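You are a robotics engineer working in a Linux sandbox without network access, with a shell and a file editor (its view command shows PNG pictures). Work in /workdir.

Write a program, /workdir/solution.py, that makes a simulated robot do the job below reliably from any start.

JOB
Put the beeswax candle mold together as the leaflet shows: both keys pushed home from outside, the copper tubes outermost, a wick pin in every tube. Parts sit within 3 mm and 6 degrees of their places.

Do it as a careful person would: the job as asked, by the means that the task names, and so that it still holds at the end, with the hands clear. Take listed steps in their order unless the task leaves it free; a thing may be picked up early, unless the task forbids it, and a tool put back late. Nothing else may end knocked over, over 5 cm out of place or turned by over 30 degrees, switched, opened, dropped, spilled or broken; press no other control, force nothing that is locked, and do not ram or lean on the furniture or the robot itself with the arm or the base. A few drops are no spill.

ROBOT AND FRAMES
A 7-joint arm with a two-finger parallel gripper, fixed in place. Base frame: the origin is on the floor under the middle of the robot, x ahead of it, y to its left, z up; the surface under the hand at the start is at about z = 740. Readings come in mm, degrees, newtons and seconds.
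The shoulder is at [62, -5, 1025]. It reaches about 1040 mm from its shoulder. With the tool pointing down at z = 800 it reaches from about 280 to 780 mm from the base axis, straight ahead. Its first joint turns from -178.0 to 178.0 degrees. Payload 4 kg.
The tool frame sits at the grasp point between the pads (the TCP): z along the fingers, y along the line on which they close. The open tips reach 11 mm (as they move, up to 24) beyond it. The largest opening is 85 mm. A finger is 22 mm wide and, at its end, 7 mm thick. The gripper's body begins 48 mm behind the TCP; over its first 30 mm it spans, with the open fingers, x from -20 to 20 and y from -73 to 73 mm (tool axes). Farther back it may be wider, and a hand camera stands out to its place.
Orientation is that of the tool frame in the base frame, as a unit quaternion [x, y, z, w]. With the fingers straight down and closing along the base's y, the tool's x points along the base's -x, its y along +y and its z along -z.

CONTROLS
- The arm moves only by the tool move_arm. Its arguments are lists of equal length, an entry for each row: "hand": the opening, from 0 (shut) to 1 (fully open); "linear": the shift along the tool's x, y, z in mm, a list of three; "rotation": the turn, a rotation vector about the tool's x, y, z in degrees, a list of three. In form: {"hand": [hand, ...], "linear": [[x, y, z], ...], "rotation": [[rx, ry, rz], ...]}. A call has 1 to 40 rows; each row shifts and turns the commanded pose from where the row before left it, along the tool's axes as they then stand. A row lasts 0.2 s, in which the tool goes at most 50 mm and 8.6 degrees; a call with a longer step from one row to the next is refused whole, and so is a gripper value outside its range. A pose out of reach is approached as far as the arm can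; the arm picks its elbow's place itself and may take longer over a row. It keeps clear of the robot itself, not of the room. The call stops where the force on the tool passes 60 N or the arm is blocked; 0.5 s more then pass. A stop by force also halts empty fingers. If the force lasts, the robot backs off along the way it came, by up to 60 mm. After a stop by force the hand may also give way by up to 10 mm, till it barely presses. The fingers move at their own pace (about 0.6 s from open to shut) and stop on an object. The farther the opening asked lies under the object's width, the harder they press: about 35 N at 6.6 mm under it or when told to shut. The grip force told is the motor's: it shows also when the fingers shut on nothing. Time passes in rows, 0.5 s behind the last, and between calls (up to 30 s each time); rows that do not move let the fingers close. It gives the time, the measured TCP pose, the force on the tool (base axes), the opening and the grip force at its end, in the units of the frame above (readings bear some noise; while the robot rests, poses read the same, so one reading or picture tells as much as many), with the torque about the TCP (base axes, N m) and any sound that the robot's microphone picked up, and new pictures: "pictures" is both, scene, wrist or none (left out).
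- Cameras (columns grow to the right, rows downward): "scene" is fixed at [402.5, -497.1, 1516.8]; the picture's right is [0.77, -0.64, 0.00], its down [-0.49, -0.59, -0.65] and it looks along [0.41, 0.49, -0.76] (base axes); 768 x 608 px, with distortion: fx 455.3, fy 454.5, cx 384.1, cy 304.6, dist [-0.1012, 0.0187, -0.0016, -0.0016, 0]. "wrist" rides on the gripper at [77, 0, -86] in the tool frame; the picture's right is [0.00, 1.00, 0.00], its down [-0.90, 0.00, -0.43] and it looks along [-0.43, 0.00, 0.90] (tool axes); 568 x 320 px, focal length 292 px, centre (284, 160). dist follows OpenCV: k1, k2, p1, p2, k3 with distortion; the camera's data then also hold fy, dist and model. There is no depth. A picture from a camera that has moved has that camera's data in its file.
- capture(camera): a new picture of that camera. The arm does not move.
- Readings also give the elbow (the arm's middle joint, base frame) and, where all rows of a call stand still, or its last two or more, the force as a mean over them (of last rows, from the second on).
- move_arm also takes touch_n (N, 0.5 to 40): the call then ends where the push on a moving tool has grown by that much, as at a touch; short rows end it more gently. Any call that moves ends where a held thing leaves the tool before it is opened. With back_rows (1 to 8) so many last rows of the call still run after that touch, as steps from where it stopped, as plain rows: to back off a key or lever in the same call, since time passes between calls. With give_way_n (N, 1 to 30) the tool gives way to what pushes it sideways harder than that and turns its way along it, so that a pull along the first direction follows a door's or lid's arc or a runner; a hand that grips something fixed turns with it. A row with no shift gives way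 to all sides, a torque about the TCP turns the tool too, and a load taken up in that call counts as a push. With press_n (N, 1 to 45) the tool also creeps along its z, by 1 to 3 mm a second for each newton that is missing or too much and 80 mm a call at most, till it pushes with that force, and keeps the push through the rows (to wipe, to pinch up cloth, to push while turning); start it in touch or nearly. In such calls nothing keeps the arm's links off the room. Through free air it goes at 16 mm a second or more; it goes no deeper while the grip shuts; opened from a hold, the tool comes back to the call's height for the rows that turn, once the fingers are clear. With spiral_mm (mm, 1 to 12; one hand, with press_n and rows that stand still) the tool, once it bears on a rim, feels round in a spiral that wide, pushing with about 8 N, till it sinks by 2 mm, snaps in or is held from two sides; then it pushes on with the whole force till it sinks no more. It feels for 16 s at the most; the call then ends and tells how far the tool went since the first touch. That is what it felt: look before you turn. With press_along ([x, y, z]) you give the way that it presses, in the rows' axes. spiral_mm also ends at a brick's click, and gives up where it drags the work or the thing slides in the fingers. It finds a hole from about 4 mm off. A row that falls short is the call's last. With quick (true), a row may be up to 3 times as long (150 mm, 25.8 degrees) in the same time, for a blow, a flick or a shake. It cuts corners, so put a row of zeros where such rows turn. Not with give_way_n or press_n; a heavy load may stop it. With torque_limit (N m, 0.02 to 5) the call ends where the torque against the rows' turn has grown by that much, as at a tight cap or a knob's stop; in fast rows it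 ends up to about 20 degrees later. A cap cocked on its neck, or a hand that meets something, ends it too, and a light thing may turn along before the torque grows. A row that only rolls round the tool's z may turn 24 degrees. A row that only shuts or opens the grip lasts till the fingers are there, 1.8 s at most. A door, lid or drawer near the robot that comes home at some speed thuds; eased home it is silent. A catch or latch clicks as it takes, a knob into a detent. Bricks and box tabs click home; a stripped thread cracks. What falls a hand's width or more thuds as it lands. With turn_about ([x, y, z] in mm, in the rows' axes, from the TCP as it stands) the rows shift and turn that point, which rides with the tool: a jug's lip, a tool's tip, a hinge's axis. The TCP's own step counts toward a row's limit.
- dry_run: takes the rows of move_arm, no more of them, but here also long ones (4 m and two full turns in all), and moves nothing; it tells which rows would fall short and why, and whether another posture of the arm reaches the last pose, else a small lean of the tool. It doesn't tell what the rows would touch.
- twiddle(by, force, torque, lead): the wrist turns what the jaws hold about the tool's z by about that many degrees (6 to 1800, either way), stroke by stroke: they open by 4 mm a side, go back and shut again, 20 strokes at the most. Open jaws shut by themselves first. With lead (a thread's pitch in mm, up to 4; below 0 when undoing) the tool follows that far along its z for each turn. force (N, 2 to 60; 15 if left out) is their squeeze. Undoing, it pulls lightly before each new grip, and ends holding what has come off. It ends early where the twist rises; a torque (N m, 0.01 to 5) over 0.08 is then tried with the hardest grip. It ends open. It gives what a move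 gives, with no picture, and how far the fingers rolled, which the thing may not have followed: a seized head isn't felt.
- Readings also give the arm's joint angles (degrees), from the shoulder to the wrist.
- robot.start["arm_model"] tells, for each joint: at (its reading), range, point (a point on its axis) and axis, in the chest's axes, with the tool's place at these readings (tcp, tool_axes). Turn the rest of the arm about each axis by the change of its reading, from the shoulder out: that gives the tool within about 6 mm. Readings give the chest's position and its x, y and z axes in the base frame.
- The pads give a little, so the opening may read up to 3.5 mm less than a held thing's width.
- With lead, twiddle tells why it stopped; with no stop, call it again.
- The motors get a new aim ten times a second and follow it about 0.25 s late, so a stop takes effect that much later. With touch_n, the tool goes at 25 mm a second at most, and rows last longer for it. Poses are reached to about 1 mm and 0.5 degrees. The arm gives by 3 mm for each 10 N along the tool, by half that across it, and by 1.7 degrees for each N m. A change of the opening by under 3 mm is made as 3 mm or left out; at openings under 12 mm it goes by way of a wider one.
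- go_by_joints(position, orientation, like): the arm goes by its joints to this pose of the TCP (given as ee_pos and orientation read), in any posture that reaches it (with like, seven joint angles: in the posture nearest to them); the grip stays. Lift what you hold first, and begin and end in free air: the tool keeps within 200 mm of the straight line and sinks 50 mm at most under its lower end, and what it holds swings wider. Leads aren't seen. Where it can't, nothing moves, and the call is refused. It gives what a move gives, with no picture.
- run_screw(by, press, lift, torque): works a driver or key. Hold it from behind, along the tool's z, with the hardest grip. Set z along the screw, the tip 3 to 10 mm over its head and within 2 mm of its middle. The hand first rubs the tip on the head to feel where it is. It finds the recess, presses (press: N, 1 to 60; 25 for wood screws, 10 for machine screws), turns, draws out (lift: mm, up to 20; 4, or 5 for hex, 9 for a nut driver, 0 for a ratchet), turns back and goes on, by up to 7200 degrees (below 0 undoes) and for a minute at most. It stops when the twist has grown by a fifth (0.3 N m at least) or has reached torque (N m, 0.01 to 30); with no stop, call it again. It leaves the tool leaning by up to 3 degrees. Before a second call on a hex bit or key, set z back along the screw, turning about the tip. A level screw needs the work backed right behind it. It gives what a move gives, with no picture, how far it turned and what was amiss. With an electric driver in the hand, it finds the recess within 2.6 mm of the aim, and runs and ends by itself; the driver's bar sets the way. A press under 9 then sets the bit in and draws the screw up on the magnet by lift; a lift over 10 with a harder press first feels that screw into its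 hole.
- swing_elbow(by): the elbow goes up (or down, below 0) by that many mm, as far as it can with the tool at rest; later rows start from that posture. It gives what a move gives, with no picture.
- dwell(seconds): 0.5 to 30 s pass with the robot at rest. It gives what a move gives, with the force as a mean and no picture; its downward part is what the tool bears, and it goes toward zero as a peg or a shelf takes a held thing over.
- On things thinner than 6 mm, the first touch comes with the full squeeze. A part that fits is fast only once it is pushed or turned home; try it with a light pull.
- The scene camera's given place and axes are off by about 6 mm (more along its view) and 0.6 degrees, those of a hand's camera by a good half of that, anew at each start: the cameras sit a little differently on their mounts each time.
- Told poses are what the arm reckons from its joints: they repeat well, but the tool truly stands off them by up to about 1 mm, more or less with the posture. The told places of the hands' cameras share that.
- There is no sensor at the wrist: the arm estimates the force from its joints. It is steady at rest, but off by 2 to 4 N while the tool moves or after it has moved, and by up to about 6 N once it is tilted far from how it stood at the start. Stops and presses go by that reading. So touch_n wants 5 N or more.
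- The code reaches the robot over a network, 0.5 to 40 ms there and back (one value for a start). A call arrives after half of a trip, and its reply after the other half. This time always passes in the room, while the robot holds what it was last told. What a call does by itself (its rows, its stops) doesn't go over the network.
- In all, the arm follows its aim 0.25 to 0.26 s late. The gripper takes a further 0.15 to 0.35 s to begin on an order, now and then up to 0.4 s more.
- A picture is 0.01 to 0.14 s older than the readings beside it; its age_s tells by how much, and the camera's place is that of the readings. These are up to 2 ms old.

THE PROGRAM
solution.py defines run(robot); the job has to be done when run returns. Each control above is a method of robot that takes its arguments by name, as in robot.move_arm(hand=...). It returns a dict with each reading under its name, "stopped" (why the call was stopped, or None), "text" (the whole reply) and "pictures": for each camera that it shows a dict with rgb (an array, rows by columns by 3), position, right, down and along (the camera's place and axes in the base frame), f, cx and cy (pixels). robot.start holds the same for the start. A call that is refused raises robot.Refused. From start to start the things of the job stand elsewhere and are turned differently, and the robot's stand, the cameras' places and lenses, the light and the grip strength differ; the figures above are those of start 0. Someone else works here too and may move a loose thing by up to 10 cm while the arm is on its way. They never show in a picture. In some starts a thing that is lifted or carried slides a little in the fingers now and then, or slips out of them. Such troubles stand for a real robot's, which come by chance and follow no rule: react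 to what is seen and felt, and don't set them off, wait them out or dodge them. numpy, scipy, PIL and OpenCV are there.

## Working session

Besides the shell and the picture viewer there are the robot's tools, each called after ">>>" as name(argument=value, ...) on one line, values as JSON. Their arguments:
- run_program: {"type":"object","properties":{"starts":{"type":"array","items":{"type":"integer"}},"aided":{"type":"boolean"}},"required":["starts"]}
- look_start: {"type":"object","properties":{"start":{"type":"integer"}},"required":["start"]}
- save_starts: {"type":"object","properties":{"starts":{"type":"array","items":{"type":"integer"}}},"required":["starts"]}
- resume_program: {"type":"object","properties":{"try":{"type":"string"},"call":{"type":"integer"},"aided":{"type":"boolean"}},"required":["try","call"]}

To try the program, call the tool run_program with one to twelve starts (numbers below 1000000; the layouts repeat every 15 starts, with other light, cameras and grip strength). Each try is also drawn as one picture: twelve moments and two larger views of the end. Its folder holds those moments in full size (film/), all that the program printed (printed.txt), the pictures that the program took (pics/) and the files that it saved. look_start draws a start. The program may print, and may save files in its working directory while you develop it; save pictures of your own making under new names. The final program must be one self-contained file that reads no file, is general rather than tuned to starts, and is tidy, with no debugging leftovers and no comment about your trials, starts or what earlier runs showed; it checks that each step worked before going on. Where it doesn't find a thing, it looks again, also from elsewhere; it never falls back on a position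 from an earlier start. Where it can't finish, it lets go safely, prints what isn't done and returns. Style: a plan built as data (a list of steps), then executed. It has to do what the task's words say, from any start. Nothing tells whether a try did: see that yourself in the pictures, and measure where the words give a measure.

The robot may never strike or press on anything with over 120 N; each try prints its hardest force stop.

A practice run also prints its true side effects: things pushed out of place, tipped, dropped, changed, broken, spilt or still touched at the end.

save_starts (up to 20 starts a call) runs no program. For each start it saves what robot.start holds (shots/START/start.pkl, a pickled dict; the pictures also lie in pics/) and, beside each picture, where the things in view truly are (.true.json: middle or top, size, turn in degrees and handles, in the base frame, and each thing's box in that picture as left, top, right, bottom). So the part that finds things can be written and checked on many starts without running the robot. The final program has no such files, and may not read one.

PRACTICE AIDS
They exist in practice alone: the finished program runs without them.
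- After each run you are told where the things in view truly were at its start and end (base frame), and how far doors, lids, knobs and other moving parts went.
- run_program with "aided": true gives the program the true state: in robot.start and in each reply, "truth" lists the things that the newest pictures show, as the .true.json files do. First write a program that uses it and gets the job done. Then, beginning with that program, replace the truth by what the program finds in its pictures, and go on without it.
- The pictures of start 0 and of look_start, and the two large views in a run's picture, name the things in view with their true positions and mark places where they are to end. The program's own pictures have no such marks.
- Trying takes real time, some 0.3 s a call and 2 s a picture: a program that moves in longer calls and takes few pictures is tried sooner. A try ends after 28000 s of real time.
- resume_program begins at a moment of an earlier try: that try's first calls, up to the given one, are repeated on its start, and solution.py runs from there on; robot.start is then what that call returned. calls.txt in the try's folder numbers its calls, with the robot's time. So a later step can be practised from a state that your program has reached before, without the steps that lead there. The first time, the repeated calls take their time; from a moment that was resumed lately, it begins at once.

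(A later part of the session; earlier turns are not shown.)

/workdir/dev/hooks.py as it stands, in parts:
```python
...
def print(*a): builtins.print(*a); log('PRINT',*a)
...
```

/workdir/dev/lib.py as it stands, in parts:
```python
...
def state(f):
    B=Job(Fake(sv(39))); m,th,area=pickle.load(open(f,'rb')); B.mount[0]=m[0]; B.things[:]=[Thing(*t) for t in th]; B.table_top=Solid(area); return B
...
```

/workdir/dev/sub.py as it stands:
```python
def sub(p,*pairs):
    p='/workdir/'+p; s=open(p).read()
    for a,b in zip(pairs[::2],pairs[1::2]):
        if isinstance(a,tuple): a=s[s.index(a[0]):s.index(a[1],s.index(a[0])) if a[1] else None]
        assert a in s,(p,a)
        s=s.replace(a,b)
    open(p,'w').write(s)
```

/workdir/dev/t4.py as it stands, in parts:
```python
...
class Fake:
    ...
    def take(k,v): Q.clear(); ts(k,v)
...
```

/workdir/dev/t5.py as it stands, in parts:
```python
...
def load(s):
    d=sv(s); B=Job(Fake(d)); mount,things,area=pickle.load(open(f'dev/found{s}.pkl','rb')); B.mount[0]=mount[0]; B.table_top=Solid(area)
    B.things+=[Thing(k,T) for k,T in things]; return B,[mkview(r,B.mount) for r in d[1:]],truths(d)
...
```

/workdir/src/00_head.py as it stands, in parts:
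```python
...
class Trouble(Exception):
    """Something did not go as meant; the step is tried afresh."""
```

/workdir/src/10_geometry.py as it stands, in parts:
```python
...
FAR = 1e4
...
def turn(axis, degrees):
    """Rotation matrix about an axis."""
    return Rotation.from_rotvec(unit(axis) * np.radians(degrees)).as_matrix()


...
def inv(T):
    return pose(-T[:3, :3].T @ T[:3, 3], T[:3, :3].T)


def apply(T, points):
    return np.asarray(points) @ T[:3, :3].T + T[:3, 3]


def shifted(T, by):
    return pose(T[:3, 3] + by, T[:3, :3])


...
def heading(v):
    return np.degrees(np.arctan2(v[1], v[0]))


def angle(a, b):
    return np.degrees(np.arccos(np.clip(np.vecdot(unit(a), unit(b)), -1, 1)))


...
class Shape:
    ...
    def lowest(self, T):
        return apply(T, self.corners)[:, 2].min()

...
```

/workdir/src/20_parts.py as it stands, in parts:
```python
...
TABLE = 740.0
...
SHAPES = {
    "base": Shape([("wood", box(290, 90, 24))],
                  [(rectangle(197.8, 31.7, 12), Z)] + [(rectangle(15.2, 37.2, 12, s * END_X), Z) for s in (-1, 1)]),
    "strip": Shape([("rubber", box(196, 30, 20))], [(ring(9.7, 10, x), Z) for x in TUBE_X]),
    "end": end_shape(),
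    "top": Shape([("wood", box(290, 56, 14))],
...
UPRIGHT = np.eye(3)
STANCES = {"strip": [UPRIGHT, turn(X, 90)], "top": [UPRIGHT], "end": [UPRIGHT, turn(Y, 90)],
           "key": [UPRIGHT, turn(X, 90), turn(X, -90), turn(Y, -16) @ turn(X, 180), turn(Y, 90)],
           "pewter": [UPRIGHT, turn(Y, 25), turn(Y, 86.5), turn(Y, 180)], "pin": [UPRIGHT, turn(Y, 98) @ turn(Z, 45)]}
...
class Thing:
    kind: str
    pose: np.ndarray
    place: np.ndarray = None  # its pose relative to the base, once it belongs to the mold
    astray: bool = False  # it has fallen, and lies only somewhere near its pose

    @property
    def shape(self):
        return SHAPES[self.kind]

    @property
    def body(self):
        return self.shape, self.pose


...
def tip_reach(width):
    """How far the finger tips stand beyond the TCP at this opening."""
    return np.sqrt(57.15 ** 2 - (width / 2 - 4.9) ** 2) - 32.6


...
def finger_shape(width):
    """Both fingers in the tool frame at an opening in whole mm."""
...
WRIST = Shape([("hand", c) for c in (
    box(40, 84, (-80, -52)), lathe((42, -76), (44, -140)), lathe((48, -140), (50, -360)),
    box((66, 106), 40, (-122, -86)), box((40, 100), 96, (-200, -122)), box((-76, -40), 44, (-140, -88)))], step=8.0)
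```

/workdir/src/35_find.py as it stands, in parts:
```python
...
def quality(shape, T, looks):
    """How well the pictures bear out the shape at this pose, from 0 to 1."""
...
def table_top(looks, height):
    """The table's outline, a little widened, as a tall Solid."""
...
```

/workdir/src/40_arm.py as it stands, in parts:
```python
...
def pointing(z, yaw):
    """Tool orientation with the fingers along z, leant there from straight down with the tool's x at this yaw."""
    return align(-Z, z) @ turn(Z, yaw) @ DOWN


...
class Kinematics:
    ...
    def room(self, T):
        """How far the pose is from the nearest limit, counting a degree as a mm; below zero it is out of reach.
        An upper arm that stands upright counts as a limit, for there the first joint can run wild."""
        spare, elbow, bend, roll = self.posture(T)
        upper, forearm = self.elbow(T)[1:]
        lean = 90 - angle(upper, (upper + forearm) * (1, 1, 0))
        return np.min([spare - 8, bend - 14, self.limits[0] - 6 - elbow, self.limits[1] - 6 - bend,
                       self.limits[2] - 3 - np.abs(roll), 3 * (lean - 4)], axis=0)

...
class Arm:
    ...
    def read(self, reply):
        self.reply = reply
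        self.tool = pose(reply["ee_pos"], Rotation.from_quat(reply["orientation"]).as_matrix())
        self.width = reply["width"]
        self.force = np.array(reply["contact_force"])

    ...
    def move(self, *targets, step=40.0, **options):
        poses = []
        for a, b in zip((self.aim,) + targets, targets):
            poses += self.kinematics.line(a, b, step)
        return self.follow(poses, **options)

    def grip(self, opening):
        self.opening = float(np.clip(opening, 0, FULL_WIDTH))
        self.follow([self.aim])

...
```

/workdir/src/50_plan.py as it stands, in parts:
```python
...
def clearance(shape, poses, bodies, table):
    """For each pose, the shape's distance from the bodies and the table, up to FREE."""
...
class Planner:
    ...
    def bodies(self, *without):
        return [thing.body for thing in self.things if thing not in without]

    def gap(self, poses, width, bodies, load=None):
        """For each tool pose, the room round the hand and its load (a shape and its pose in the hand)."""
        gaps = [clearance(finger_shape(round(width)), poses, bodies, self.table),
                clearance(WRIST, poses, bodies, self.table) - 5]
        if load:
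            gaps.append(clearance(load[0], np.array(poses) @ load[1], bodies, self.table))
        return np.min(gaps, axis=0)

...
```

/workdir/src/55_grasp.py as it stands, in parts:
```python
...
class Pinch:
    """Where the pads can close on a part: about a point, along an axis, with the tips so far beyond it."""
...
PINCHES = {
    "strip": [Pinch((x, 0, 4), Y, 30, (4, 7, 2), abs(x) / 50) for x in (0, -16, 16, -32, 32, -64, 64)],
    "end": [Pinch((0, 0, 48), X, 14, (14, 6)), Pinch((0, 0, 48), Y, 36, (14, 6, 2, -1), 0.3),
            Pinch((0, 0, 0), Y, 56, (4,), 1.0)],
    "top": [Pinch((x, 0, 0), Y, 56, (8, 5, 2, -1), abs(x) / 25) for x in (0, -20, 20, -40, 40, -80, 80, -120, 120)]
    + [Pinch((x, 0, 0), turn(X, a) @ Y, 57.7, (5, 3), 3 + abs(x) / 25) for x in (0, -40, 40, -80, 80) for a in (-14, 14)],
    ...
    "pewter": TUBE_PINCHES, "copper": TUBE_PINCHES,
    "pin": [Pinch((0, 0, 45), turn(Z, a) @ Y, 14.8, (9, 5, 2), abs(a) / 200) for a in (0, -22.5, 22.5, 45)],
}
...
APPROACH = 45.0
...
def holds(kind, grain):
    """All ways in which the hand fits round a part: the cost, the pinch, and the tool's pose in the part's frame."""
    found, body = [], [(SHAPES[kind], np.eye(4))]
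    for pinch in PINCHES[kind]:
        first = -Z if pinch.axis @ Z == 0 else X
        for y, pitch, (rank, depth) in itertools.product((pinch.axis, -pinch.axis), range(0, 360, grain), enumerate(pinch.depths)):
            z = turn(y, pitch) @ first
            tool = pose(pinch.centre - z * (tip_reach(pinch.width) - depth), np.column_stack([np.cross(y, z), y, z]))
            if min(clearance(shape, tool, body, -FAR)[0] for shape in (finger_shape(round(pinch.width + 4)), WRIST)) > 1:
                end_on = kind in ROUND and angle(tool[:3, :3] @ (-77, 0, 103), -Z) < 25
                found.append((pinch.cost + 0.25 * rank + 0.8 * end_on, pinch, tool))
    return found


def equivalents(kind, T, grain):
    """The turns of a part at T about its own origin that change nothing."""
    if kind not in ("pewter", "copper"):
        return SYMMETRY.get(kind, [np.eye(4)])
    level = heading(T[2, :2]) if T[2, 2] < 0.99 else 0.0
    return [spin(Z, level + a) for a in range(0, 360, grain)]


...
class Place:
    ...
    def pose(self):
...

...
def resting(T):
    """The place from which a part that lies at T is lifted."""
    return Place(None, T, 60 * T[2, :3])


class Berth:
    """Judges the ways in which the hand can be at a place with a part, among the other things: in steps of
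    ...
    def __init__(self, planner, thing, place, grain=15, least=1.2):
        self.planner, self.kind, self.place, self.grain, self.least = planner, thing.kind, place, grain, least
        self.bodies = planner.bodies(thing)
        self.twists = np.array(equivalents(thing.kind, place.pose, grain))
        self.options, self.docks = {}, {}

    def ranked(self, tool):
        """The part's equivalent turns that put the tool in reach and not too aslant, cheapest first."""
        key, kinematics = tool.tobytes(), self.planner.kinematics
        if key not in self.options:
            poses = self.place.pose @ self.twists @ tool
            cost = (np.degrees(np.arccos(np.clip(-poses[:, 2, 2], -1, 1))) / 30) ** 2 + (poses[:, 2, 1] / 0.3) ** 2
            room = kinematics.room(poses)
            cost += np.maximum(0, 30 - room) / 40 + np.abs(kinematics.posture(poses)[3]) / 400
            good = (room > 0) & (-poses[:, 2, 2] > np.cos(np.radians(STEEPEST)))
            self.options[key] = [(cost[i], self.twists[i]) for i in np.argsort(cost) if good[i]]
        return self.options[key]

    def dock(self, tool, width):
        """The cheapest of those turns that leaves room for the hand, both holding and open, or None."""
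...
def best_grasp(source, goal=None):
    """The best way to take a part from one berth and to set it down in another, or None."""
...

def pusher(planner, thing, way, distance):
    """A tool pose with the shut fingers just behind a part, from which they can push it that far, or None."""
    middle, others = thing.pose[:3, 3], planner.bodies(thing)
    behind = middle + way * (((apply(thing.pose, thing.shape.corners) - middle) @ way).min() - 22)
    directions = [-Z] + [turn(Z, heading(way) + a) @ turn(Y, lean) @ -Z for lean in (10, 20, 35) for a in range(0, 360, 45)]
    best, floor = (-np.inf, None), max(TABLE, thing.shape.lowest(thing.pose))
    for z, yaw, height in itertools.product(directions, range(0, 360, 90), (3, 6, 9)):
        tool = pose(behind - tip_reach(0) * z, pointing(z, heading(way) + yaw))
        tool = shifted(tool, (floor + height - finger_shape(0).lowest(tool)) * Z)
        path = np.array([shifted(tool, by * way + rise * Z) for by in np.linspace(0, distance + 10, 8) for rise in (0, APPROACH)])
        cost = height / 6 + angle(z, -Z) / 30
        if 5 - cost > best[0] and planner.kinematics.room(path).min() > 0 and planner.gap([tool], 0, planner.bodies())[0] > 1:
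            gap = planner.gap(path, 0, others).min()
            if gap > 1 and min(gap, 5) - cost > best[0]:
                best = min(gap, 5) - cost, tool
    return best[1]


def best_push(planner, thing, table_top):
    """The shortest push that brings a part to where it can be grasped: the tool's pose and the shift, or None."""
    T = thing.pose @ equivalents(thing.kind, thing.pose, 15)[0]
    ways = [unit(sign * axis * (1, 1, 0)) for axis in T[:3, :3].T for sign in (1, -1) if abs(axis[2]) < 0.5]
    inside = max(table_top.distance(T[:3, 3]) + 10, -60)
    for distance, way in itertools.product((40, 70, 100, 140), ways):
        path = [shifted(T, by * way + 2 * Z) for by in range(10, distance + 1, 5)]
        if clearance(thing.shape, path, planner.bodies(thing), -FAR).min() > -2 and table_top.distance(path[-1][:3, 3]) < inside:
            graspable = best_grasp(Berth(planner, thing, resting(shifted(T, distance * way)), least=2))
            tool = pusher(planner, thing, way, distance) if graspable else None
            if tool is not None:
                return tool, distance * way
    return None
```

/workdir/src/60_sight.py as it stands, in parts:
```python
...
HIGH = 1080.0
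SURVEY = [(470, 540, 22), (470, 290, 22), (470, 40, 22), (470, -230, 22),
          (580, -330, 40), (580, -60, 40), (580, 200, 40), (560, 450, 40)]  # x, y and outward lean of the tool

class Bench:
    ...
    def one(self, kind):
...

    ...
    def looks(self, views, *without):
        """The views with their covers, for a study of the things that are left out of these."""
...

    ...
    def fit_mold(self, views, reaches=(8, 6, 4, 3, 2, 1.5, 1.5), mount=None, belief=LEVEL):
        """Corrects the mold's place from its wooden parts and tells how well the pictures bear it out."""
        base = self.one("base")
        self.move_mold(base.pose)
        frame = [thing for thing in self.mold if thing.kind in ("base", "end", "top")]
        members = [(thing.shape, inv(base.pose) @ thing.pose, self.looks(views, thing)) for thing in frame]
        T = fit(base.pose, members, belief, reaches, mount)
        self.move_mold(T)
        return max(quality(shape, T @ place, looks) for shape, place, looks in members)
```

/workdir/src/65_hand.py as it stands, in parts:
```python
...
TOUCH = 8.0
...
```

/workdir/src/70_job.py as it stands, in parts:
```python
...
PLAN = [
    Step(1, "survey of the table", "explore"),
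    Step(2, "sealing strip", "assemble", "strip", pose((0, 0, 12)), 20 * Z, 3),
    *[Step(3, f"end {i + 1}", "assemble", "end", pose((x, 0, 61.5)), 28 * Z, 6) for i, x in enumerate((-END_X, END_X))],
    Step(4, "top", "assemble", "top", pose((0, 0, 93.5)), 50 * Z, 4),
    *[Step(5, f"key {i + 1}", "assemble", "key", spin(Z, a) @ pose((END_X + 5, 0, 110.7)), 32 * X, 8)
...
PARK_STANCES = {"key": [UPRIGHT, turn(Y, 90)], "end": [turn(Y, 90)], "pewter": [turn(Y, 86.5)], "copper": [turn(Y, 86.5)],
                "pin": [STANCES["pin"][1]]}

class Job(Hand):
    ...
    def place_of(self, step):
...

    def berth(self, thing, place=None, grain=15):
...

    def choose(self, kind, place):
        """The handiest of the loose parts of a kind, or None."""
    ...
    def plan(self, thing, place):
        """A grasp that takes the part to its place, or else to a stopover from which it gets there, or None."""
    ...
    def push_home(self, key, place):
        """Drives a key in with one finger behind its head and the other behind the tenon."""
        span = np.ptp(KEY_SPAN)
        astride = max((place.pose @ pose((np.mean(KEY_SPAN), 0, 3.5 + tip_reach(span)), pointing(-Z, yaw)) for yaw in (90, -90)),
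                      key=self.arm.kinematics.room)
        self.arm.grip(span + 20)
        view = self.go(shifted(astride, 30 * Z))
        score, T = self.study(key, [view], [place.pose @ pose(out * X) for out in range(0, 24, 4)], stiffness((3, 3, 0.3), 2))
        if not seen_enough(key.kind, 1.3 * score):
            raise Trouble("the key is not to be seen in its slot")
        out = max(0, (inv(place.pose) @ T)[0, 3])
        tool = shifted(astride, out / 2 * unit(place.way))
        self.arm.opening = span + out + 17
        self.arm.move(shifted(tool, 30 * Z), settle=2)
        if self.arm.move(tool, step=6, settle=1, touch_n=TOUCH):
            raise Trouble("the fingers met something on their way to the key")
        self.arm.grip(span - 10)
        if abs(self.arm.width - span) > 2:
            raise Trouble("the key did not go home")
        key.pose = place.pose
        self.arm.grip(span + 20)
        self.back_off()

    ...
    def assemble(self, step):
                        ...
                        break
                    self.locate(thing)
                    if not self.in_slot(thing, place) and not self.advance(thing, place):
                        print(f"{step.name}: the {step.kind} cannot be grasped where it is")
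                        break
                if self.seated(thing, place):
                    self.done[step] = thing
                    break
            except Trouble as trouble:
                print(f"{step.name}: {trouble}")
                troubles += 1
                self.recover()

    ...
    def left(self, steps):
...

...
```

```bash
cd /workdir; python - <<'E'
exec(open('dev/sub.py').read())
sub('src/40_arm.py','3 * (lean - 4)','3 * (lean - 2)')
sub('src/60_sight.py',('SURVEY = [','  # x, y and outward'),'''SURVEY = [(480, 540, 21), (490, 290, 18), (505, 40, 15), (495, -230, 17),
          (600, -330, 40), (610, -60, 38), (600, 200, 39), (570, 450, 40)]''')
sub('src/20_parts.py','''lies only somewhere near its pose
''','''lies only somewhere near its pose
    fumbles: tuple = ()  # tool poses from which a grasp has failed
''')
sub('src/55_grasp.py',
'''abs(x) / 50) for x in (0, -16, 16, -32, 32, -64, 64)],''','''abs(x) / 50) for x in (0, -16, 16, -32, 32, -64, 64)]
    + [Pinch((x, y, 0), Z, 20, (4,), 1 + abs(x) / 50) for x in (0, -32, 32) for y in (-9, 9)],''',
'''[Pinch((0, 0, 45), turn(Z, a) @ Y, 14.8, (9, 5, 2), abs(a) / 200) for a in (0, -22.5, 22.5, 45)],''',
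'''[Pinch((0, 0, 48), turn(Z, a) @ Y, 14.8, (12, 8, 5, 2), abs(a) / 200) for a in (0, -22, 22, -34, 34, 45)],''',
'''            if min(clearance(shape, tool, body, -FAR)[0] for shape in (finger_shape(round(pinch.width + 4)), WRIST)) > 1:
''','''            hand = finger_shape(round(pinch.width + 5)), WRIST
            if min(min(clearance(shape, tool, [(part, np.eye(4))], -FAR), clearance(part, np.eye(4), [(shape, tool)], -FAR))
                   for shape in hand) > 1.8:
''',
'''    found, body = [], [(SHAPES[kind], np.eye(4))]
''','''    found, part = [], SHAPES[kind]
''',
'''        self.bodies = planner.bodies(thing)
''','''        self.bodies, self.fumbles = planner.bodies(thing), thing.fumbles
''',
'''            good = (room > 0)''','''            for T in self.fumbles:
                cost += 2 * (np.linalg.norm((poses - T)[:, :3, 3], axis=1) < 8) * (angle(poses[:, :3, 2], T[:3, 2]) < 20)
            good = (room > 0)''',
('def pusher(','def best_push'),'''def pusher(planner, thing, way, distance):
    """A tool pose with the shut fingers just behind a part, from which they can push it that far, or None."""
    middle, others = thing.pose[:3, 3], planner.bodies(thing)
    behind = middle + way * (((apply(thing.pose, thing.shape.corners) - middle) @ way).min() - 20)
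    floor = max(TABLE, thing.shape.lowest(thing.pose))
    leans = [(0, 0), *itertools.product((8, 16, 25, 35, 45), range(0, 360, 20))]
    for (lean, toward), height, yaw in itertools.product(leans, (3, 6, 9), range(0, 360, 90)):
        z = turn(Z, heading(way) + toward) @ turn(Y, lean) @ -Z
        tool = pose(behind - tip_reach(0) * z, pointing(z, heading(way) + yaw))
        tool = shifted(tool, (floor + height - finger_shape(0).lowest(tool)) * Z)
        path = np.array([shifted(tool, by * way + rise * Z) for by in np.linspace(0, distance + 10, 6) for rise in (0, APPROACH)])
        if (planner.kinematics.room(path).min() > 0 and planner.gap([tool], 0, planner.bodies())[0] > 1
                and planner.gap(path, 0, others).min() > 2):
            return tool
    return None


''',
('def best_push',''),'''def best_push(planner, thing, table_top):
    """A short push that brings a part to where it can be grasped: the tool's pose and the shift, or None.
    Pushes along the part's own axes come first, for it goes straightest that way."""
    T = thing.pose @ equivalents(thing.kind, thing.pose, 15)[0]
    along = heading(T[:3, 2] if T[2, 2] ** 2 < 0.5 else T[:3, 0])
    inside = max(table_top.distance(T[:3, 3]) + 10, -60)
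    for slant, distance, quarter in itertools.product((0, 30, 60), (25, 40, 70, 100, 140), (0, 180, 90, 270)):
        way = turn(Z, along + quarter + slant) @ X
        path = [shifted(T, by * way + 2 * Z) for by in range(10, distance + 1, 5)]
        if clearance(thing.shape, path, planner.bodies(thing), -FAR).min() > -2 and table_top.distance(path[-1][:3, 3]) < inside:
            tool = pusher(planner, thing, way, distance)
            if tool is not None and best_grasp(Berth(planner, thing, resting(shifted(T, distance * way)), least=2)):
                return tool, distance * way
    return None
''')
sub('src/65_hand.py',
'''        if self.arm.move(tool, step=6, settle=1, touch_n=TOUCH):
            raise Trouble(f"the fingers met something on their way to the {thing.kind}")
        self.arm.grip(grasp.pinch.width - 10)
        if abs(self.arm.width - grasp.pinch.width + 1) > 4:
            raise Trouble(f"the fingers did not close on the {thing.kind}")
''','''        blocked = self.arm.move(tool, step=6, settle=1, touch_n=TOUCH)
        if not blocked:
            self.arm.grip(grasp.pinch.width - 10)
        if blocked or abs(self.arm.width - grasp.pinch.width + 1) > 4:
            thing.fumbles += (tool,)
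            raise Trouble(f"the fingers did not {'get to' if blocked else 'close on'} the {thing.kind}")
''')
sub('src/60_sight.py','''        return max(quality(shape, T @ place, looks) for shape, place, looks in members)
''','''        return max(quality(*thing.body, self.looks(views, thing)) for thing in self.mold if thing in frame or thing.kind == "pewter")
''')
sub('src/70_job.py','''"pin": [STANCES["pin"][1]]}''','''"pin": [STANCES["pin"][1]], "strip": [UPRIGHT, turn(X, 40), turn(X, -40)]}''',
'''                except Trouble as trouble:
                    print(f"{step.name}: {trouble}")
            if self.left(due):''','''                except (Trouble, ValueError) as trouble:
                    print(f"{step.name}: {trouble}")
            if self.left(due):''')
E
cat dev/t5.py; cat > dev/t14.py <<'E'
exec(open('/workdir/dev/lib.py').read())
for k in PINCHES:
    t0=time.time(); h=holds(k,15); print(k,len(h),Counter((tuple(map(float,p.centre)),p.width) for _,p,_ in h) if k in('key','end','pin') else '',round(time.time()-t0,1))
B=state('runs/018_start70/s289_tube5.pkl'); th=[t for t in B.things if t.kind=='pewter' and t.place is None][0]
t0=time.time(); p=best_push(B.planner,th,B.table_top); print(p,time.time()-t0)
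E
python dev/t14.py
```

```text
exec(open('/workdir/dev/lib.py').read())
class Fake:
    def __init__(s,d): s.start=d[0]
def load(s):
    d=sv(s); B=Job(Fake(d)); mount,things,area=pickle.load(open(f'dev/found{s}.pkl','rb')); B.mount[0]=mount[0]; B.table_top=Solid(area)
    B.things+=[Thing(k,T) for k,T in things]; return B,[mkview(r,B.mount) for r in d[1:]],truths(d)
if __name__=='__main__':
 kind='pewter'; sh=SHAPES[kind]
 for s,p in ((30,(575,-264,802)),(32,(381,-159,751)),(36,(545,-217,802)),(39,(613,-344,799)),(44,(538,-106,759))):
    B,V,tr=load(s); B.things[:]=[t for t in B.things if t.kind not in('pewter','copper','key')]
    t=[t for t in tr if np.linalg.norm(np.subtract(t['centre'],p))<3][0]
    masked=[t.body for t in B.things if t.kind not in CARRIERS]; L=[(v,v.cover(B.bodies(),masked)) for v in V]
    C=np.array([pose(p,turn(Z,a)@turn(Y,t['tilt'])) for a in range(0,360,6)]); T=C[likeness(sh,C,L).argmax()]
    T=fit(T,[(sh,np.eye(4),L)],LOOSE); G=np.array(guesses(kind,L,B.table_top,744)); G=G[buried(sh,G,B.bodies())<.5]; lk=likeness(sh,G,L); Q=np.array(best_apart(kind,lk,G,300)); e=apart(kind,Q,T)
    col=sum(colour_votes(sh,T[None],v,c) for v,c in L)
    print(s,t['tilt'],T[:3,3],T[:3,2],'q',round(quality(sh,T,L),2),'col',(col[0]/col[1]),'like',likeness(sh,T[None],L),'min guess',apart(kind,G,T).min().round(),'ranks',[(int(i),int(e[i])) for i in np.flatnonzero(e<25)[:4]],np.sort(lk)[::-1][[0,12,50,200]], apply(inv(B.one('rack').pose),T[:3,3]))
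    pts,nrm,_=sh.skin; w=apply(T,pts); tn=[]
    for v,c in L:
        seen,_,wh=v.seen(w,c); f=((v.camera[:3,3]-w)*(nrm@T[:3,:3].T)).sum(1)>0; tn.append(v.tones[wh[:,1],wh[:,0]][seen&f])
    print('   tones',*np.percentile(np.vstack(tn),[20,50,80],axis=0).T)
strip 818  0.8
end 236 Counter({((0.0, 0.0, 48.0), 36): 136, ((0.0, 0.0, 48.0), 14): 68, ((0.0, 0.0, 0.0), 56): 32}) 0.3
top 1520  2.0
key 480 Counter({((16.5, 0.0, 0.0), 18): 144, ((20.0, 0.0, 0.0), 18): 144, ((14.0, 0.0, 0.0), 19.6): 96, ((0.0, 0.0, -4.5), 48): 96}) 0.3
pewter 376  0.4
copper 376  0.4
pin 612 Counter({((0.0, 0.0, 48.0), 14.8): 612}) 0.9
(array([[  -0.99,   -0.07,   -0.08,  696.95],
       [  -0.06,    0.99,   -0.11, -265.23],
       [   0.09,   -0.11,   -0.99,  774.59],
       [   0.  ,    0.  ,    0.  ,    1.  ]]), array([  1.57, -24.95,   0.  ])) 0.24231719970703125
```

```bash
cd /workdir; ls dev/found*.pkl | tr '\n' ' '; cat > dev/t10.py <<'E'
__name__='x'; exec(open('/workdir/dev/t5.py').read())
def show(B,th,g):
    K=B.arm.kinematics; a=th.pose@g.take.twist@inv(g.hold); d=B.berth(th,g.place,5).dock(inv(g.hold),g.pinch.width) or B.berth(th,g.place).dock(inv(g.hold),g.pinch.width); b=g.place.pose@d.twist@inv(g.hold)
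    return f'cost {g.cost:.1f} at {g.pinch.centre} tilt {angle(a[:3,2],-Z):.0f}/{angle(b[:3,2],-Z):.0f} room {K.room(a):.0f}/{K.room(b):.0f} -> {g.place.carrier and g.place.carrier.kind}'
seed=int(sys.argv[1])
for s in map(int,sys.argv[2:]):
    B,V,tr=load(s); base=B.one('base'); rng=np.random.default_rng(seed*100+s); out=[]; T0=time.time()
    if seed:
        for t in B.things: t.pose=shifted(t.pose,rng.normal(size=3)*(1,1,0)*(2.5 if t.kind=='pin' else 1.2))
    todo=[st for st in PLAN if st.kind]; fails=0
    while todo and fails<3:
        st=todo.pop(0); pl=B.place_of(st); th=B.choose(st.kind,pl); t0=time.time(); ok=False
        for hop in range(4):
            g=B.plan(th,pl); dt=time.time()-t0; t0=time.time()
            if not g:
                p=best_push(B.planner,th,B.table_top); out.append(f"  {st.name:13} {dt:.0f}s {'PUSH' if p else 'NONE'} {th.pose[:3,3].round()} {p and p[1].round()} {time.time()-t0:.0f}s")
                if not p: break
                th.pose=shifted(th.pose,p[1]); continue
            if g.cost>11 or g.place is not pl and hop: out.append(f'  {st.name:13} {dt:.0f}s {th.pose[:3,3].round()} {show(B,th,g)}')
            if g.place is pl: ok=True; break
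            th.pose=g.place.pose
        if ok: th.place=st.local; th.pose=pl.pose
        else: fails+=1; todo.insert(sum(o.stage==st.stage for o in todo),st)
    print('start',s,'FAIL' if todo else 'ok',round(time.time()-T0),'s',*['\n'+o for o in out],flush=True)
E
(OMP_NUM_THREADS=1 python dev/t10.py 1 30 31 32 33 34 35 36 37 > v/p1.txt 2>&1 &  OMP_NUM_THREADS=1 python dev/t10.py 1 38 39 40 41 42 43 44 > v/p2.txt 2>&1; wait); cat v/p1.txt v/p2.txt
```

```text
dev/found15.pkl dev/found16.pkl dev/found19.pkl dev/found20.pkl dev/found21.pkl dev/found22.pkl dev/found23.pkl dev/found24.pkl dev/found25.pkl dev/found26.pkl dev/found27.pkl dev/found28.pkl dev/found29.pkl dev/found30.pkl dev/found32.pkl dev/found33.pkl dev/found36.pkl dev/found37.pkl dev/found39.pkl dev/found43.pkl dev/found44.pkl start 30 ok 23 s
Traceback (most recent call last):
  File "/workdir/dev/t10.py", line 7, in <module>
    B,V,tr=load(s); base=B.one('base'); rng=np.random.default_rng(seed*100+s); out=[]; T0=time.time()
           ~~~~^^^
  File "<string>", line 5, in load
  File "<string>", line 5, in sv
IndexError: list index out of range
Traceback (most recent call last):
  File "/workdir/dev/t10.py", line 7, in <module>
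    B,V,tr=load(s); base=B.one('base'); rng=np.random.default_rng(seed*100+s); out=[]; T0=time.time()
           ~~~~^^^
  File "<string>", line 5, in load
  File "<string>", line 5, in sv
IndexError: list index out of range
```

```bash
cd /workdir; cat > dev/plans.sh <<'E'
(OMP_NUM_THREADS=1 python dev/t10.py $1 30 16 32 33 19 20 36 37 > v/p1.txt 2>&1 &  OMP_NUM_THREADS=1 python dev/t10.py $1 23 39 25 26 27 43 44 > v/p2.txt 2>&1; wait); cat v/p1.txt v/p2.txt
E
sh dev/plans.sh 1
```

```text
start 30 ok 22 s
Traceback (most recent call last):
  File "/workdir/dev/t10.py", line 7, in <module>
    B,V,tr=load(s); base=B.one('base'); rng=np.random.default_rng(seed*100+s); out=[]; T0=time.time()
           ~~~~^^^
  File "<string>", line 5, in load
ValueError: not enough values to unpack (expected 3, got 2)
Traceback (most recent call last):
  File "/workdir/dev/t10.py", line 7, in <module>
    B,V,tr=load(s); base=B.one('base'); rng=np.random.default_rng(seed*100+s); out=[]; T0=time.time()
           ~~~~^^^
  File "<string>", line 5, in load
ValueError: not enough values to unpack (expected 3, got 2)
```

```bash
cd /workdir; cat dev/t4.py | head -30; python - <<'E'
import pickle,glob,numpy as np
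from collections import Counter
for f in sorted(glob.glob('/workdir/dev/found*.pkl')):
    d=pickle.load(open(f,'rb')); c=Counter(k for k,_ in d[1]); print(f[-6:-4],len(d),sum(c.values()),[round(x) for x in np.r_[d[2].min(0)[:2],d[2].max(0)[:2]]] if len(d)>2 else '')
E
ls runs/*/survey.pkl | tr '\n' ' '
```

```text
exec(open('/workdir/dev/lib.py').read())
class Fake:
    def __init__(s,d): s.start=d[0]
def go(s):
    d=sv(s); B=Bench(Fake(d)); V=[mkview(r,B.mount) for r in d[1:]]; tr=true_bodies(truths(d)); t0=time.time()
    B.overview=lambda:V[:8]
    def lr(thing,dist,sides):
        Q.append(f'[{thing.kind} {thing.pose[:2,3].round()}]'); return {'base':V[8:12],'rack':V[12:16],'tray':V[16:]}[thing.kind]
    B.look_round=lr; Q=[]; f=B.find; ts=B.take_stock
    def take(k,v): Q.clear(); ts(k,v)
    B.take_stock=take
    def find(k,*a,**kw):
        res=f(k,*a,**kw); line=k[:3]
        for q,T in res:
            e=[np.linalg.norm(U[:3,3]-T[:3,3]) for a,U,_ in tr if a==k]
            line+=f' {100*q:.0f}'+('' if k=='pin' or not e or min(e)<3.5 else f'/{min(e):.0f}' if len(e)>=INVENTORY[k] or min(e)<30 else '?')
            if k in('pan','leaflet'): line+=f'({T[0,3]:.0f},{T[1,3]:.0f},{heading(T[:3,0]):.0f})'
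        Q.append(line); return res
    B.find=find
    B.survey(); print(s,' '.join(Q),round(time.time()-t0),flush=True)
    pickle.dump((B.mount,[(t.kind,t.pose) for t in B.things],B.table_top.corners),open(f'/workdir/dev/found{s}.pkl','wb'))
    return V,B
if __name__=='__main__':
  for s in map(int,sys.argv[1:]): V,B=go(s)
  save([overlay(v,B.bodies(),1.5) for v in [V[i] for i in(0,2,5,7,13,17)]])
15 2 22 
16 2 23 
19 2 23 
20 2 23 
21 2 23 
22 2 23 
23 2 23 
24 2 23 
25 2 23 
26 2 23 
27 2 23 
28 2 23 
29 2 22 
30 3 23 [385, -485, 1055, 725]
32 3 23 [335, -435, 1055, 775]
33 3 23 [335, -435, 1055, 775]
36 3 23 [345, -535, 1055, 685]
37 3 23 [285, -385, 1055, 835]
39 3 23 [395, -595, 1055, 625]
43 3 23 [395, -435, 1055, 785]
44 3 23 [345, -445, 1055, 785]
runs/006_start0/survey.pkl runs/007_start15/survey.pkl runs/007_start16/survey.pkl runs/007_start17/survey.pkl runs/007_start18/survey.pkl runs/007_start19/survey.pkl runs/007_start20/survey.pkl runs/007_start21/survey.pkl runs/007_start22/survey.pkl runs/007_start23/survey.pkl runs/007_start24/survey.pkl runs/007_start25/survey.pkl runs/007_start26/survey.pkl runs/008_start27/survey.pkl runs/008_start28/survey.pkl runs/008_start29/survey.pkl runs/009_start30/survey.pkl runs/009_start32/survey.pkl runs/010_start33/survey.pkl runs/010_start36/survey.pkl runs/010_start37/survey.pkl runs/010_start39/survey.pkl runs/010_start43/survey.pkl runs/010_start44/survey.pkl 
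```

```bash
cd /workdir; (OMP_NUM_THREADS=1 python dev/t4.py 16 19 20 23 > v/p1.txt 2>&1 &  OMP_NUM_THREADS=1 python dev/t4.py 25 26 27 > v/p2.txt 2>&1; wait); cat v/p1.txt v/p2.txt | cut -c1-260
```

```text
16 lea 76(930,207,-9) pan 46(577,542,90) rac 76 top end 34/372 34/617 str tra 41/630 pin 66 65 65 64 57 57 pew 83 81 79 71 cop 82? 78 key 78 70 40
19 lea 71(770,229,-4) pan 44(526,545,90) rac 72 top 81 end 45/426 39/457 str 43/594 tra 47/409 pin 50 49 44 42 42 40 pew 77 72 67/5 62/22 cop 71 40? key 70 69/5 52
20 lea 74(771,170,-5) pan 34(476,542,90) rac 80 top 38/234 end 58/720 51/564 str 27/632 tra 26/631 pin 66 65 64 61 59 57 pew 87 86 77 59/66 cop 60? 35? key 79 41/16 46
23 lea 76(829,74,-3) pan 65(836,513,0) rac 74 top 85 end 70 68 str 88 tra 80 pin 64 58 57 57 51 50 pew 83 80 77 68 cop 79? 77 key 85 84 34
Traceback (most recent call last):
  File "/workdir/dev/t4.py", line 25, in <module>
    save([overlay(v,B.bodies(),1.5) for v in [V[i] for i in(0,2,5,7,13,17)]])
                                              ~^^^
IndexError: list index out of range
25 lea 78(830,-47,9) pan 30(784,436,130) rac 86 top 92 end 77 72 str 83/64 tra 45/619 pin 69 66 66 64 62 60 pew 82 82 78 60 cop 79 77? key 79 79 39
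26 lea 77(773,89,1) pan 64(819,485,-90) rac 82 top 92 end 81 75 str 88 tra 83 pin 70 65 64 59 59 58 pew 85 82 77 74 cop 78? 78 key 85 83 29
27 lea 69(881,19,-173) pan 48(833,435,89) rac 78 top 79 end 72 67 str 76 tra 74 pin 70 69 67 66 65 65 pew 83 81 80/4 77 cop 83/4 78? key 77 74 33
Traceback (most recent call last):
  File "/workdir/dev/t4.py", line 25, in <module>
    save([overlay(v,B.bodies(),1.5) for v in [V[i] for i in(0,2,5,7,13,17)]])
                                              ~^^^
IndexError: list index out of range
```

```bash
cd /workdir; sh dev/plans.sh 1
```

```text
start 30 ok 28 s
Traceback (most recent call last):
  File "/workdir/src/40_arm.py", line 92, in call
    self.read(getattr(self.robot, control)(**arguments))
              ~~~~~~~^^^^^^^^^^^^^^^^^^^^^
AttributeError: 'Fake' object has no attribute 'move_arm'

During handling of the above exception, another exception occurred:

Traceback (most recent call last):
  File "/workdir/dev/t10.py", line 12, in <module>
    st=todo.pop(0); pl=B.place_of(st); th=B.choose(st.kind,pl); t0=time.time(); ok=False
                                          ~~~~~~~~^^^^^^^^^^^^
  File "/workdir/src/70_job.py", line 58, in choose
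    self.survey()
    ~~~~~~~~~~~^^
  File "/workdir/src/60_sight.py", line 107, in survey
    views = self.overview()
  File "/workdir/src/60_sight.py", line 72, in overview
    self.rise()
    ~~~~~~~~~^^
  File "/workdir/src/60_sight.py", line 50, in rise
    self.arm.move(self.planner.within_reach(shifted(self.arm.aim, max(0, HIGH - self.arm.aim[2, 3]) * Z)))
    ~~~~~~~~~~~~~^^^^^^^^^^^^^^^^^^^^^^^^^^^^^^^^^^^^^^^^^^^^^^^^^^^^^^^^^^^^^^^^^^^^^^^^^^^^^^^^^^^^^^^^^
  File "/workdir/src/40_arm.py", line 117, in move
    return self.follow(poses, **options)
           ~~~~~~~~~~~^^^^^^^^^^^^^^^^^^
  File "/workdir/src/40_arm.py", line 103, in follow
    self.call("move_arm", hand=[float(self.opening / FULL_WIDTH)] * len(rows),
    ~~~~~~~~~^^^^^^^^^^^^^^^^^^^^^^^^^^^^^^^^^^^^^^^^^^^^^^^^^^^^^^^^^^^^^^^^^
  File "/workdir/src/40_arm.py", line 93, in call
    except self.robot.Refused as refusal:
           ^^^^^^^^^^^^^^^^^^
AttributeError: 'Fake' object has no attribute 'Refused'
start 23 ok 52 s
start 39 ok 51 s
start 25 FAIL 209 s 
  tube 5        40s NONE [ 697. -340.  750.] None 20s 
  tube 5        41s NONE [ 697. -340.  750.] None 20s 
  tube 5        39s NONE [ 697. -340.  750.] None 20s
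start 26 ok 21 s
start 27 ok 36 s
start 43 ok 34 s 
  tube 5        4s [ 435. -187.  751.] cost 12.9 at (0, 0, 47) tilt 32/75 room 15/18 -> rack
start 44 ok 117 s 
  tube 5        39s NONE [ 538. -106.  759.] None 7s 
  tube 6        4s [533. -24. 751.] cost 11.0 at (0, 0, 0) tilt 19/75 room 7/15 -> rack 
  tube 5        36s PUSH [ 538. -106.  759.] [-1. 25.  0.] 1s 
  tube 5        4s [536. -81. 759.] cost 5.2 at (0, 0, 47) tilt 27/60 room 32/33 -> rack
```

```bash
cd /workdir; python - <<'E'
exec(open('dev/sub.py').read())
sub('dev/t10.py',"B,V,tr=load(s); base","fs=sorted(glob.glob(f'runs/*_start{s}/s*_sealingstrip.pkl')); B=state(fs[0]) if s>44 else load(s)[0]; base")
E
(for k in 1 2 3; do OMP_NUM_THREADS=1 python dev/t10.py $k 70; done > v/p1.txt 2>&1 &  for k in 4 5 6; do OMP_NUM_THREADS=1 python dev/t10.py $k 70; done > v/p2.txt 2>&1; wait); cat v/p1.txt v/p2.txt
```

```text
Still running in the background as job /tmp/bash_jobs.1000/04161cb5ce8b (pid 13773).
```

```bash
cd /workdir; cat v/p1.txt v/p2.txt; uptime; free -m; ps aux --sort=-%cpu | head -6 | cut -c1-160
```

```text
start 70 ok 51 s 
  tube 5        23s [ 701. -342.  752.] cost 11.4 at (0, 0, 47) tilt 24/75 room 8/20 -> base
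start 70 FAIL 297 s 
  tube 5        36s NONE [ 698. -341.  752.] None 55s 
  tube 5        32s NONE [ 698. -341.  752.] None 52s 
  tube 5        34s NONE [ 698. -341.  752.] None 56s
start 70 FAIL 331 s 
  tube 5        32s NONE [ 701. -342.  752.] None 56s 
  tube 5        36s NONE [ 701. -342.  752.] None 67s 
  tube 5        39s NONE [ 701. -342.  752.] None 64s
start 70 ok 52 s
start 70 ok 56 s
start 70 ok 73 s 
  tube 5        35s PUSH [ 698. -342.  752.] [  2. -25.   0.] 0s 
  tube 5        6s [ 700. -367.  752.] cost 1.9 at (0, 0, 47) tilt 16/19 room 13/26 -> None
 03:32:36 up 13:00,  0 users,  load average: 0.34, 0.86, 0.93
               total        used        free      shared  buff/cache   available
Mem:            3984         320        3663          13         226        3664
Swap:              0           0           0
USER       PID %CPU %MEM    VSZ   RSS TTY      STAT START   TIME COMMAND
root         1  0.2  0.3  65896 14012 ?        S<Ll Dec30   1:56 /process_api --firecracker-init --addr 0.0.0.0:2024 --max-ws-buffer-size 32768 --block-local-co
root      6482  0.2  0.0      0     0 ?        I    01:43   0:14 [kdamond.0]
root        51  0.1  0.0      0     0 ?        S    Dec30   1:13 [kswapd0]
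root       356  0.0  0.0      0     0 ?        I<   Dec30   0:06 [kworker/1:1H-kblockd]
```

```bash
cd /workdir; cat > dev/t13.py <<'E'
exec(open('/workdir/dev/lib.py').read())
for seed in (2,4):
    B=state('runs/018_start70/s022_sealingstrip.pkl'); K=B.arm.kinematics; planner=B.planner; rng=np.random.default_rng(seed*100+70)
    for t in B.things: t.pose=shifted(t.pose,rng.normal(size=3)*(1,1,0)*(2.5 if t.kind=='pin' else 1.2))
    thing=max([t for t in B.things if t.kind=='pewter'],key=lambda t:t.pose[0,3])
    B.things[:]=[t for t in B.things if t is thing or t.kind not in('pewter','copper')]
    print([t.pose[:3,3].round() for t in B.things if t.kind=='pin' and t.pose[0,3]>620],thing.pose[:3,3],thing.pose[:3,2],B.one('leaflet').pose[:3,3])
    T = thing.pose @ equivalents(thing.kind, thing.pose, 15)[0]
    for distance, q in itertools.product((15,20,25,40), (0,30,180,90)):
        way=turn(Z,heading(T[:3,2])+q)@X
        path = [shifted(T, by * way + 2 * Z) for by in range(10, distance + 1, 5)]
        c=clearance(thing.shape, path, planner.bodies(thing), -FAR).min()
        if c<-2: continue
        t0=time.time(); g=best_grasp(Berth(planner, thing, resting(shifted(T, distance * way)), least=2)); t1=time.time()
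        tool=pusher(planner,thing,way,distance)
        print(distance,way.round(1),round(c,1),g and (round(g.cost,1),g.pinch.centre),None if tool is None else tool[:3,2],round(t1-t0,1),round(time.time()-t1,1))
E
time python dev/t13.py
```

```text
[array([ 643., -214.,  805.]), array([ 642., -283.,  803.]), array([ 647., -352.,  805.])] [ 698.26 -341.26  751.99] [ 0.07 -1.    0.02] [832.62 -46.68 743.57]
15 [ 0.1 -1.   0. ] 9.1 None [-0.08 -0.11 -0.99] 3.5 0.1
15 [ 0.6 -0.8  0. ] 14.0 (np.float64(1.5), (0, 0, 47)) None 0.4 1.9
15 [-0.1  1.   0. ] 7.6 None [ 0.35  0.24 -0.91] 3.2 0.7
15 [1.  0.1 0. ] 18.5 (np.float64(2.3), (0, 0, 0)) None 1.2 1.4
20 [ 0.1 -1.   0. ] 9.1 (np.float64(1.3), (0, 0, 47)) [-0.08 -0.11 -0.99] 0.2 0.1
20 [ 0.6 -0.8  0. ] 14.0 (np.float64(1.5), (0, 0, 47)) None 0.3 1.8
20 [-0.1  1.   0. ] 7.4 None [ 0.35  0.24 -0.91] 3.2 0.8
20 [1.  0.1 0. ] 18.5 (np.float64(1.8), (0, 0, 0)) None 0.6 1.4
25 [ 0.1 -1.   0. ] 9.1 (np.float64(0.9), (0, 0, 47)) None 0.1 1.7
25 [ 0.6 -0.8  0. ] 14.0 (np.float64(1.4), (0, 0, 47)) None 0.2 2.0
25 [-0.1  1.   0. ] 7.1 None None 3.7 1.4
25 [1.  0.1 0. ] 18.5 (np.float64(1.7), (0, 0, 0)) None 0.5 1.5
40 [ 0.1 -1.   0. ] 9.1 None None 2.6 1.6
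40 [ 0.6 -0.8  0. ] 14.0 (np.float64(1.5), (0, 0, 47)) None 0.1 1.6
40 [-0.1  1.   0. ] 6.5 None None 3.5 1.4
40 [1.  0.1 0. ] 18.5 (np.float64(1.4), (0, 0, 47)) None 0.1 1.3
[array([ 641., -214.,  805.]), array([ 642., -285.,  803.]), array([ 642., -356.,  805.])] [ 698.63 -342.79  751.99] [ 0.07 -1.    0.02] [831.7  -43.7  743.57]
15 [ 0.1 -1.   0. ] 9.3 (np.float64(2.0), (0, 0, 47)) [-0.08 -0.11 -0.99] 0.7 0.1
15 [ 0.6 -0.8  0. ] 14.3 (np.float64(1.5), (0, 0, 47)) None 0.3 1.8
15 [-0.1  1.   0. ] 7.9 None [ 0.48  0.32 -0.82] 3.3 0.9
15 [1.  0.1 0. ] 18.8 (np.float64(2.3), (0, 0, 0)) None 1.0 1.5
20 [ 0.1 -1.   0. ] 9.3 (np.float64(1.0), (0, 0, 47)) [-0.08 -0.11 -0.99] 0.1 0.1
20 [ 0.6 -0.8  0. ] 14.3 (np.float64(1.1), (0, 0, 47)) None 0.1 1.7
20 [-0.1  1.   0. ] 7.6 None [ 0.48  0.32 -0.82] 3.2 0.9
20 [1.  0.1 0. ] 18.8 (np.float64(1.8), (0, 0, 0)) None 0.7 1.4
25 [ 0.1 -1.   0. ] 9.3 (np.float64(0.9), (0, 0, 47)) [-0.12 -0.41 -0.91] 0.1 0.9
25 [ 0.6 -0.8  0. ] 14.3 (np.float64(1.4), (0, 0, 47)) None 0.2 1.9
25 [-0.1  1.   0. ] 7.3 None None 3.5 1.4
25 [1.  0.1 0. ] 18.8 (np.float64(1.3), (0, 0, 47)) None 0.2 1.4
40 [ 0.1 -1.   0. ] 9.3 (np.float64(2.3), (0, 0, 24)) None 0.8 1.6
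40 [ 0.6 -0.8  0. ] 14.3 (np.float64(1.4), (0, 0, 47)) None 0.2 1.6
40 [-0.1  1.   0. ] 6.7 None None 3.6 1.5
40 [1.  0.1 0. ] 18.8 (np.float64(1.5), (0, 0, 47)) None 0.1 1.4
real	1m23.201s
user	1m22.964s
sys	0m0.085s
```

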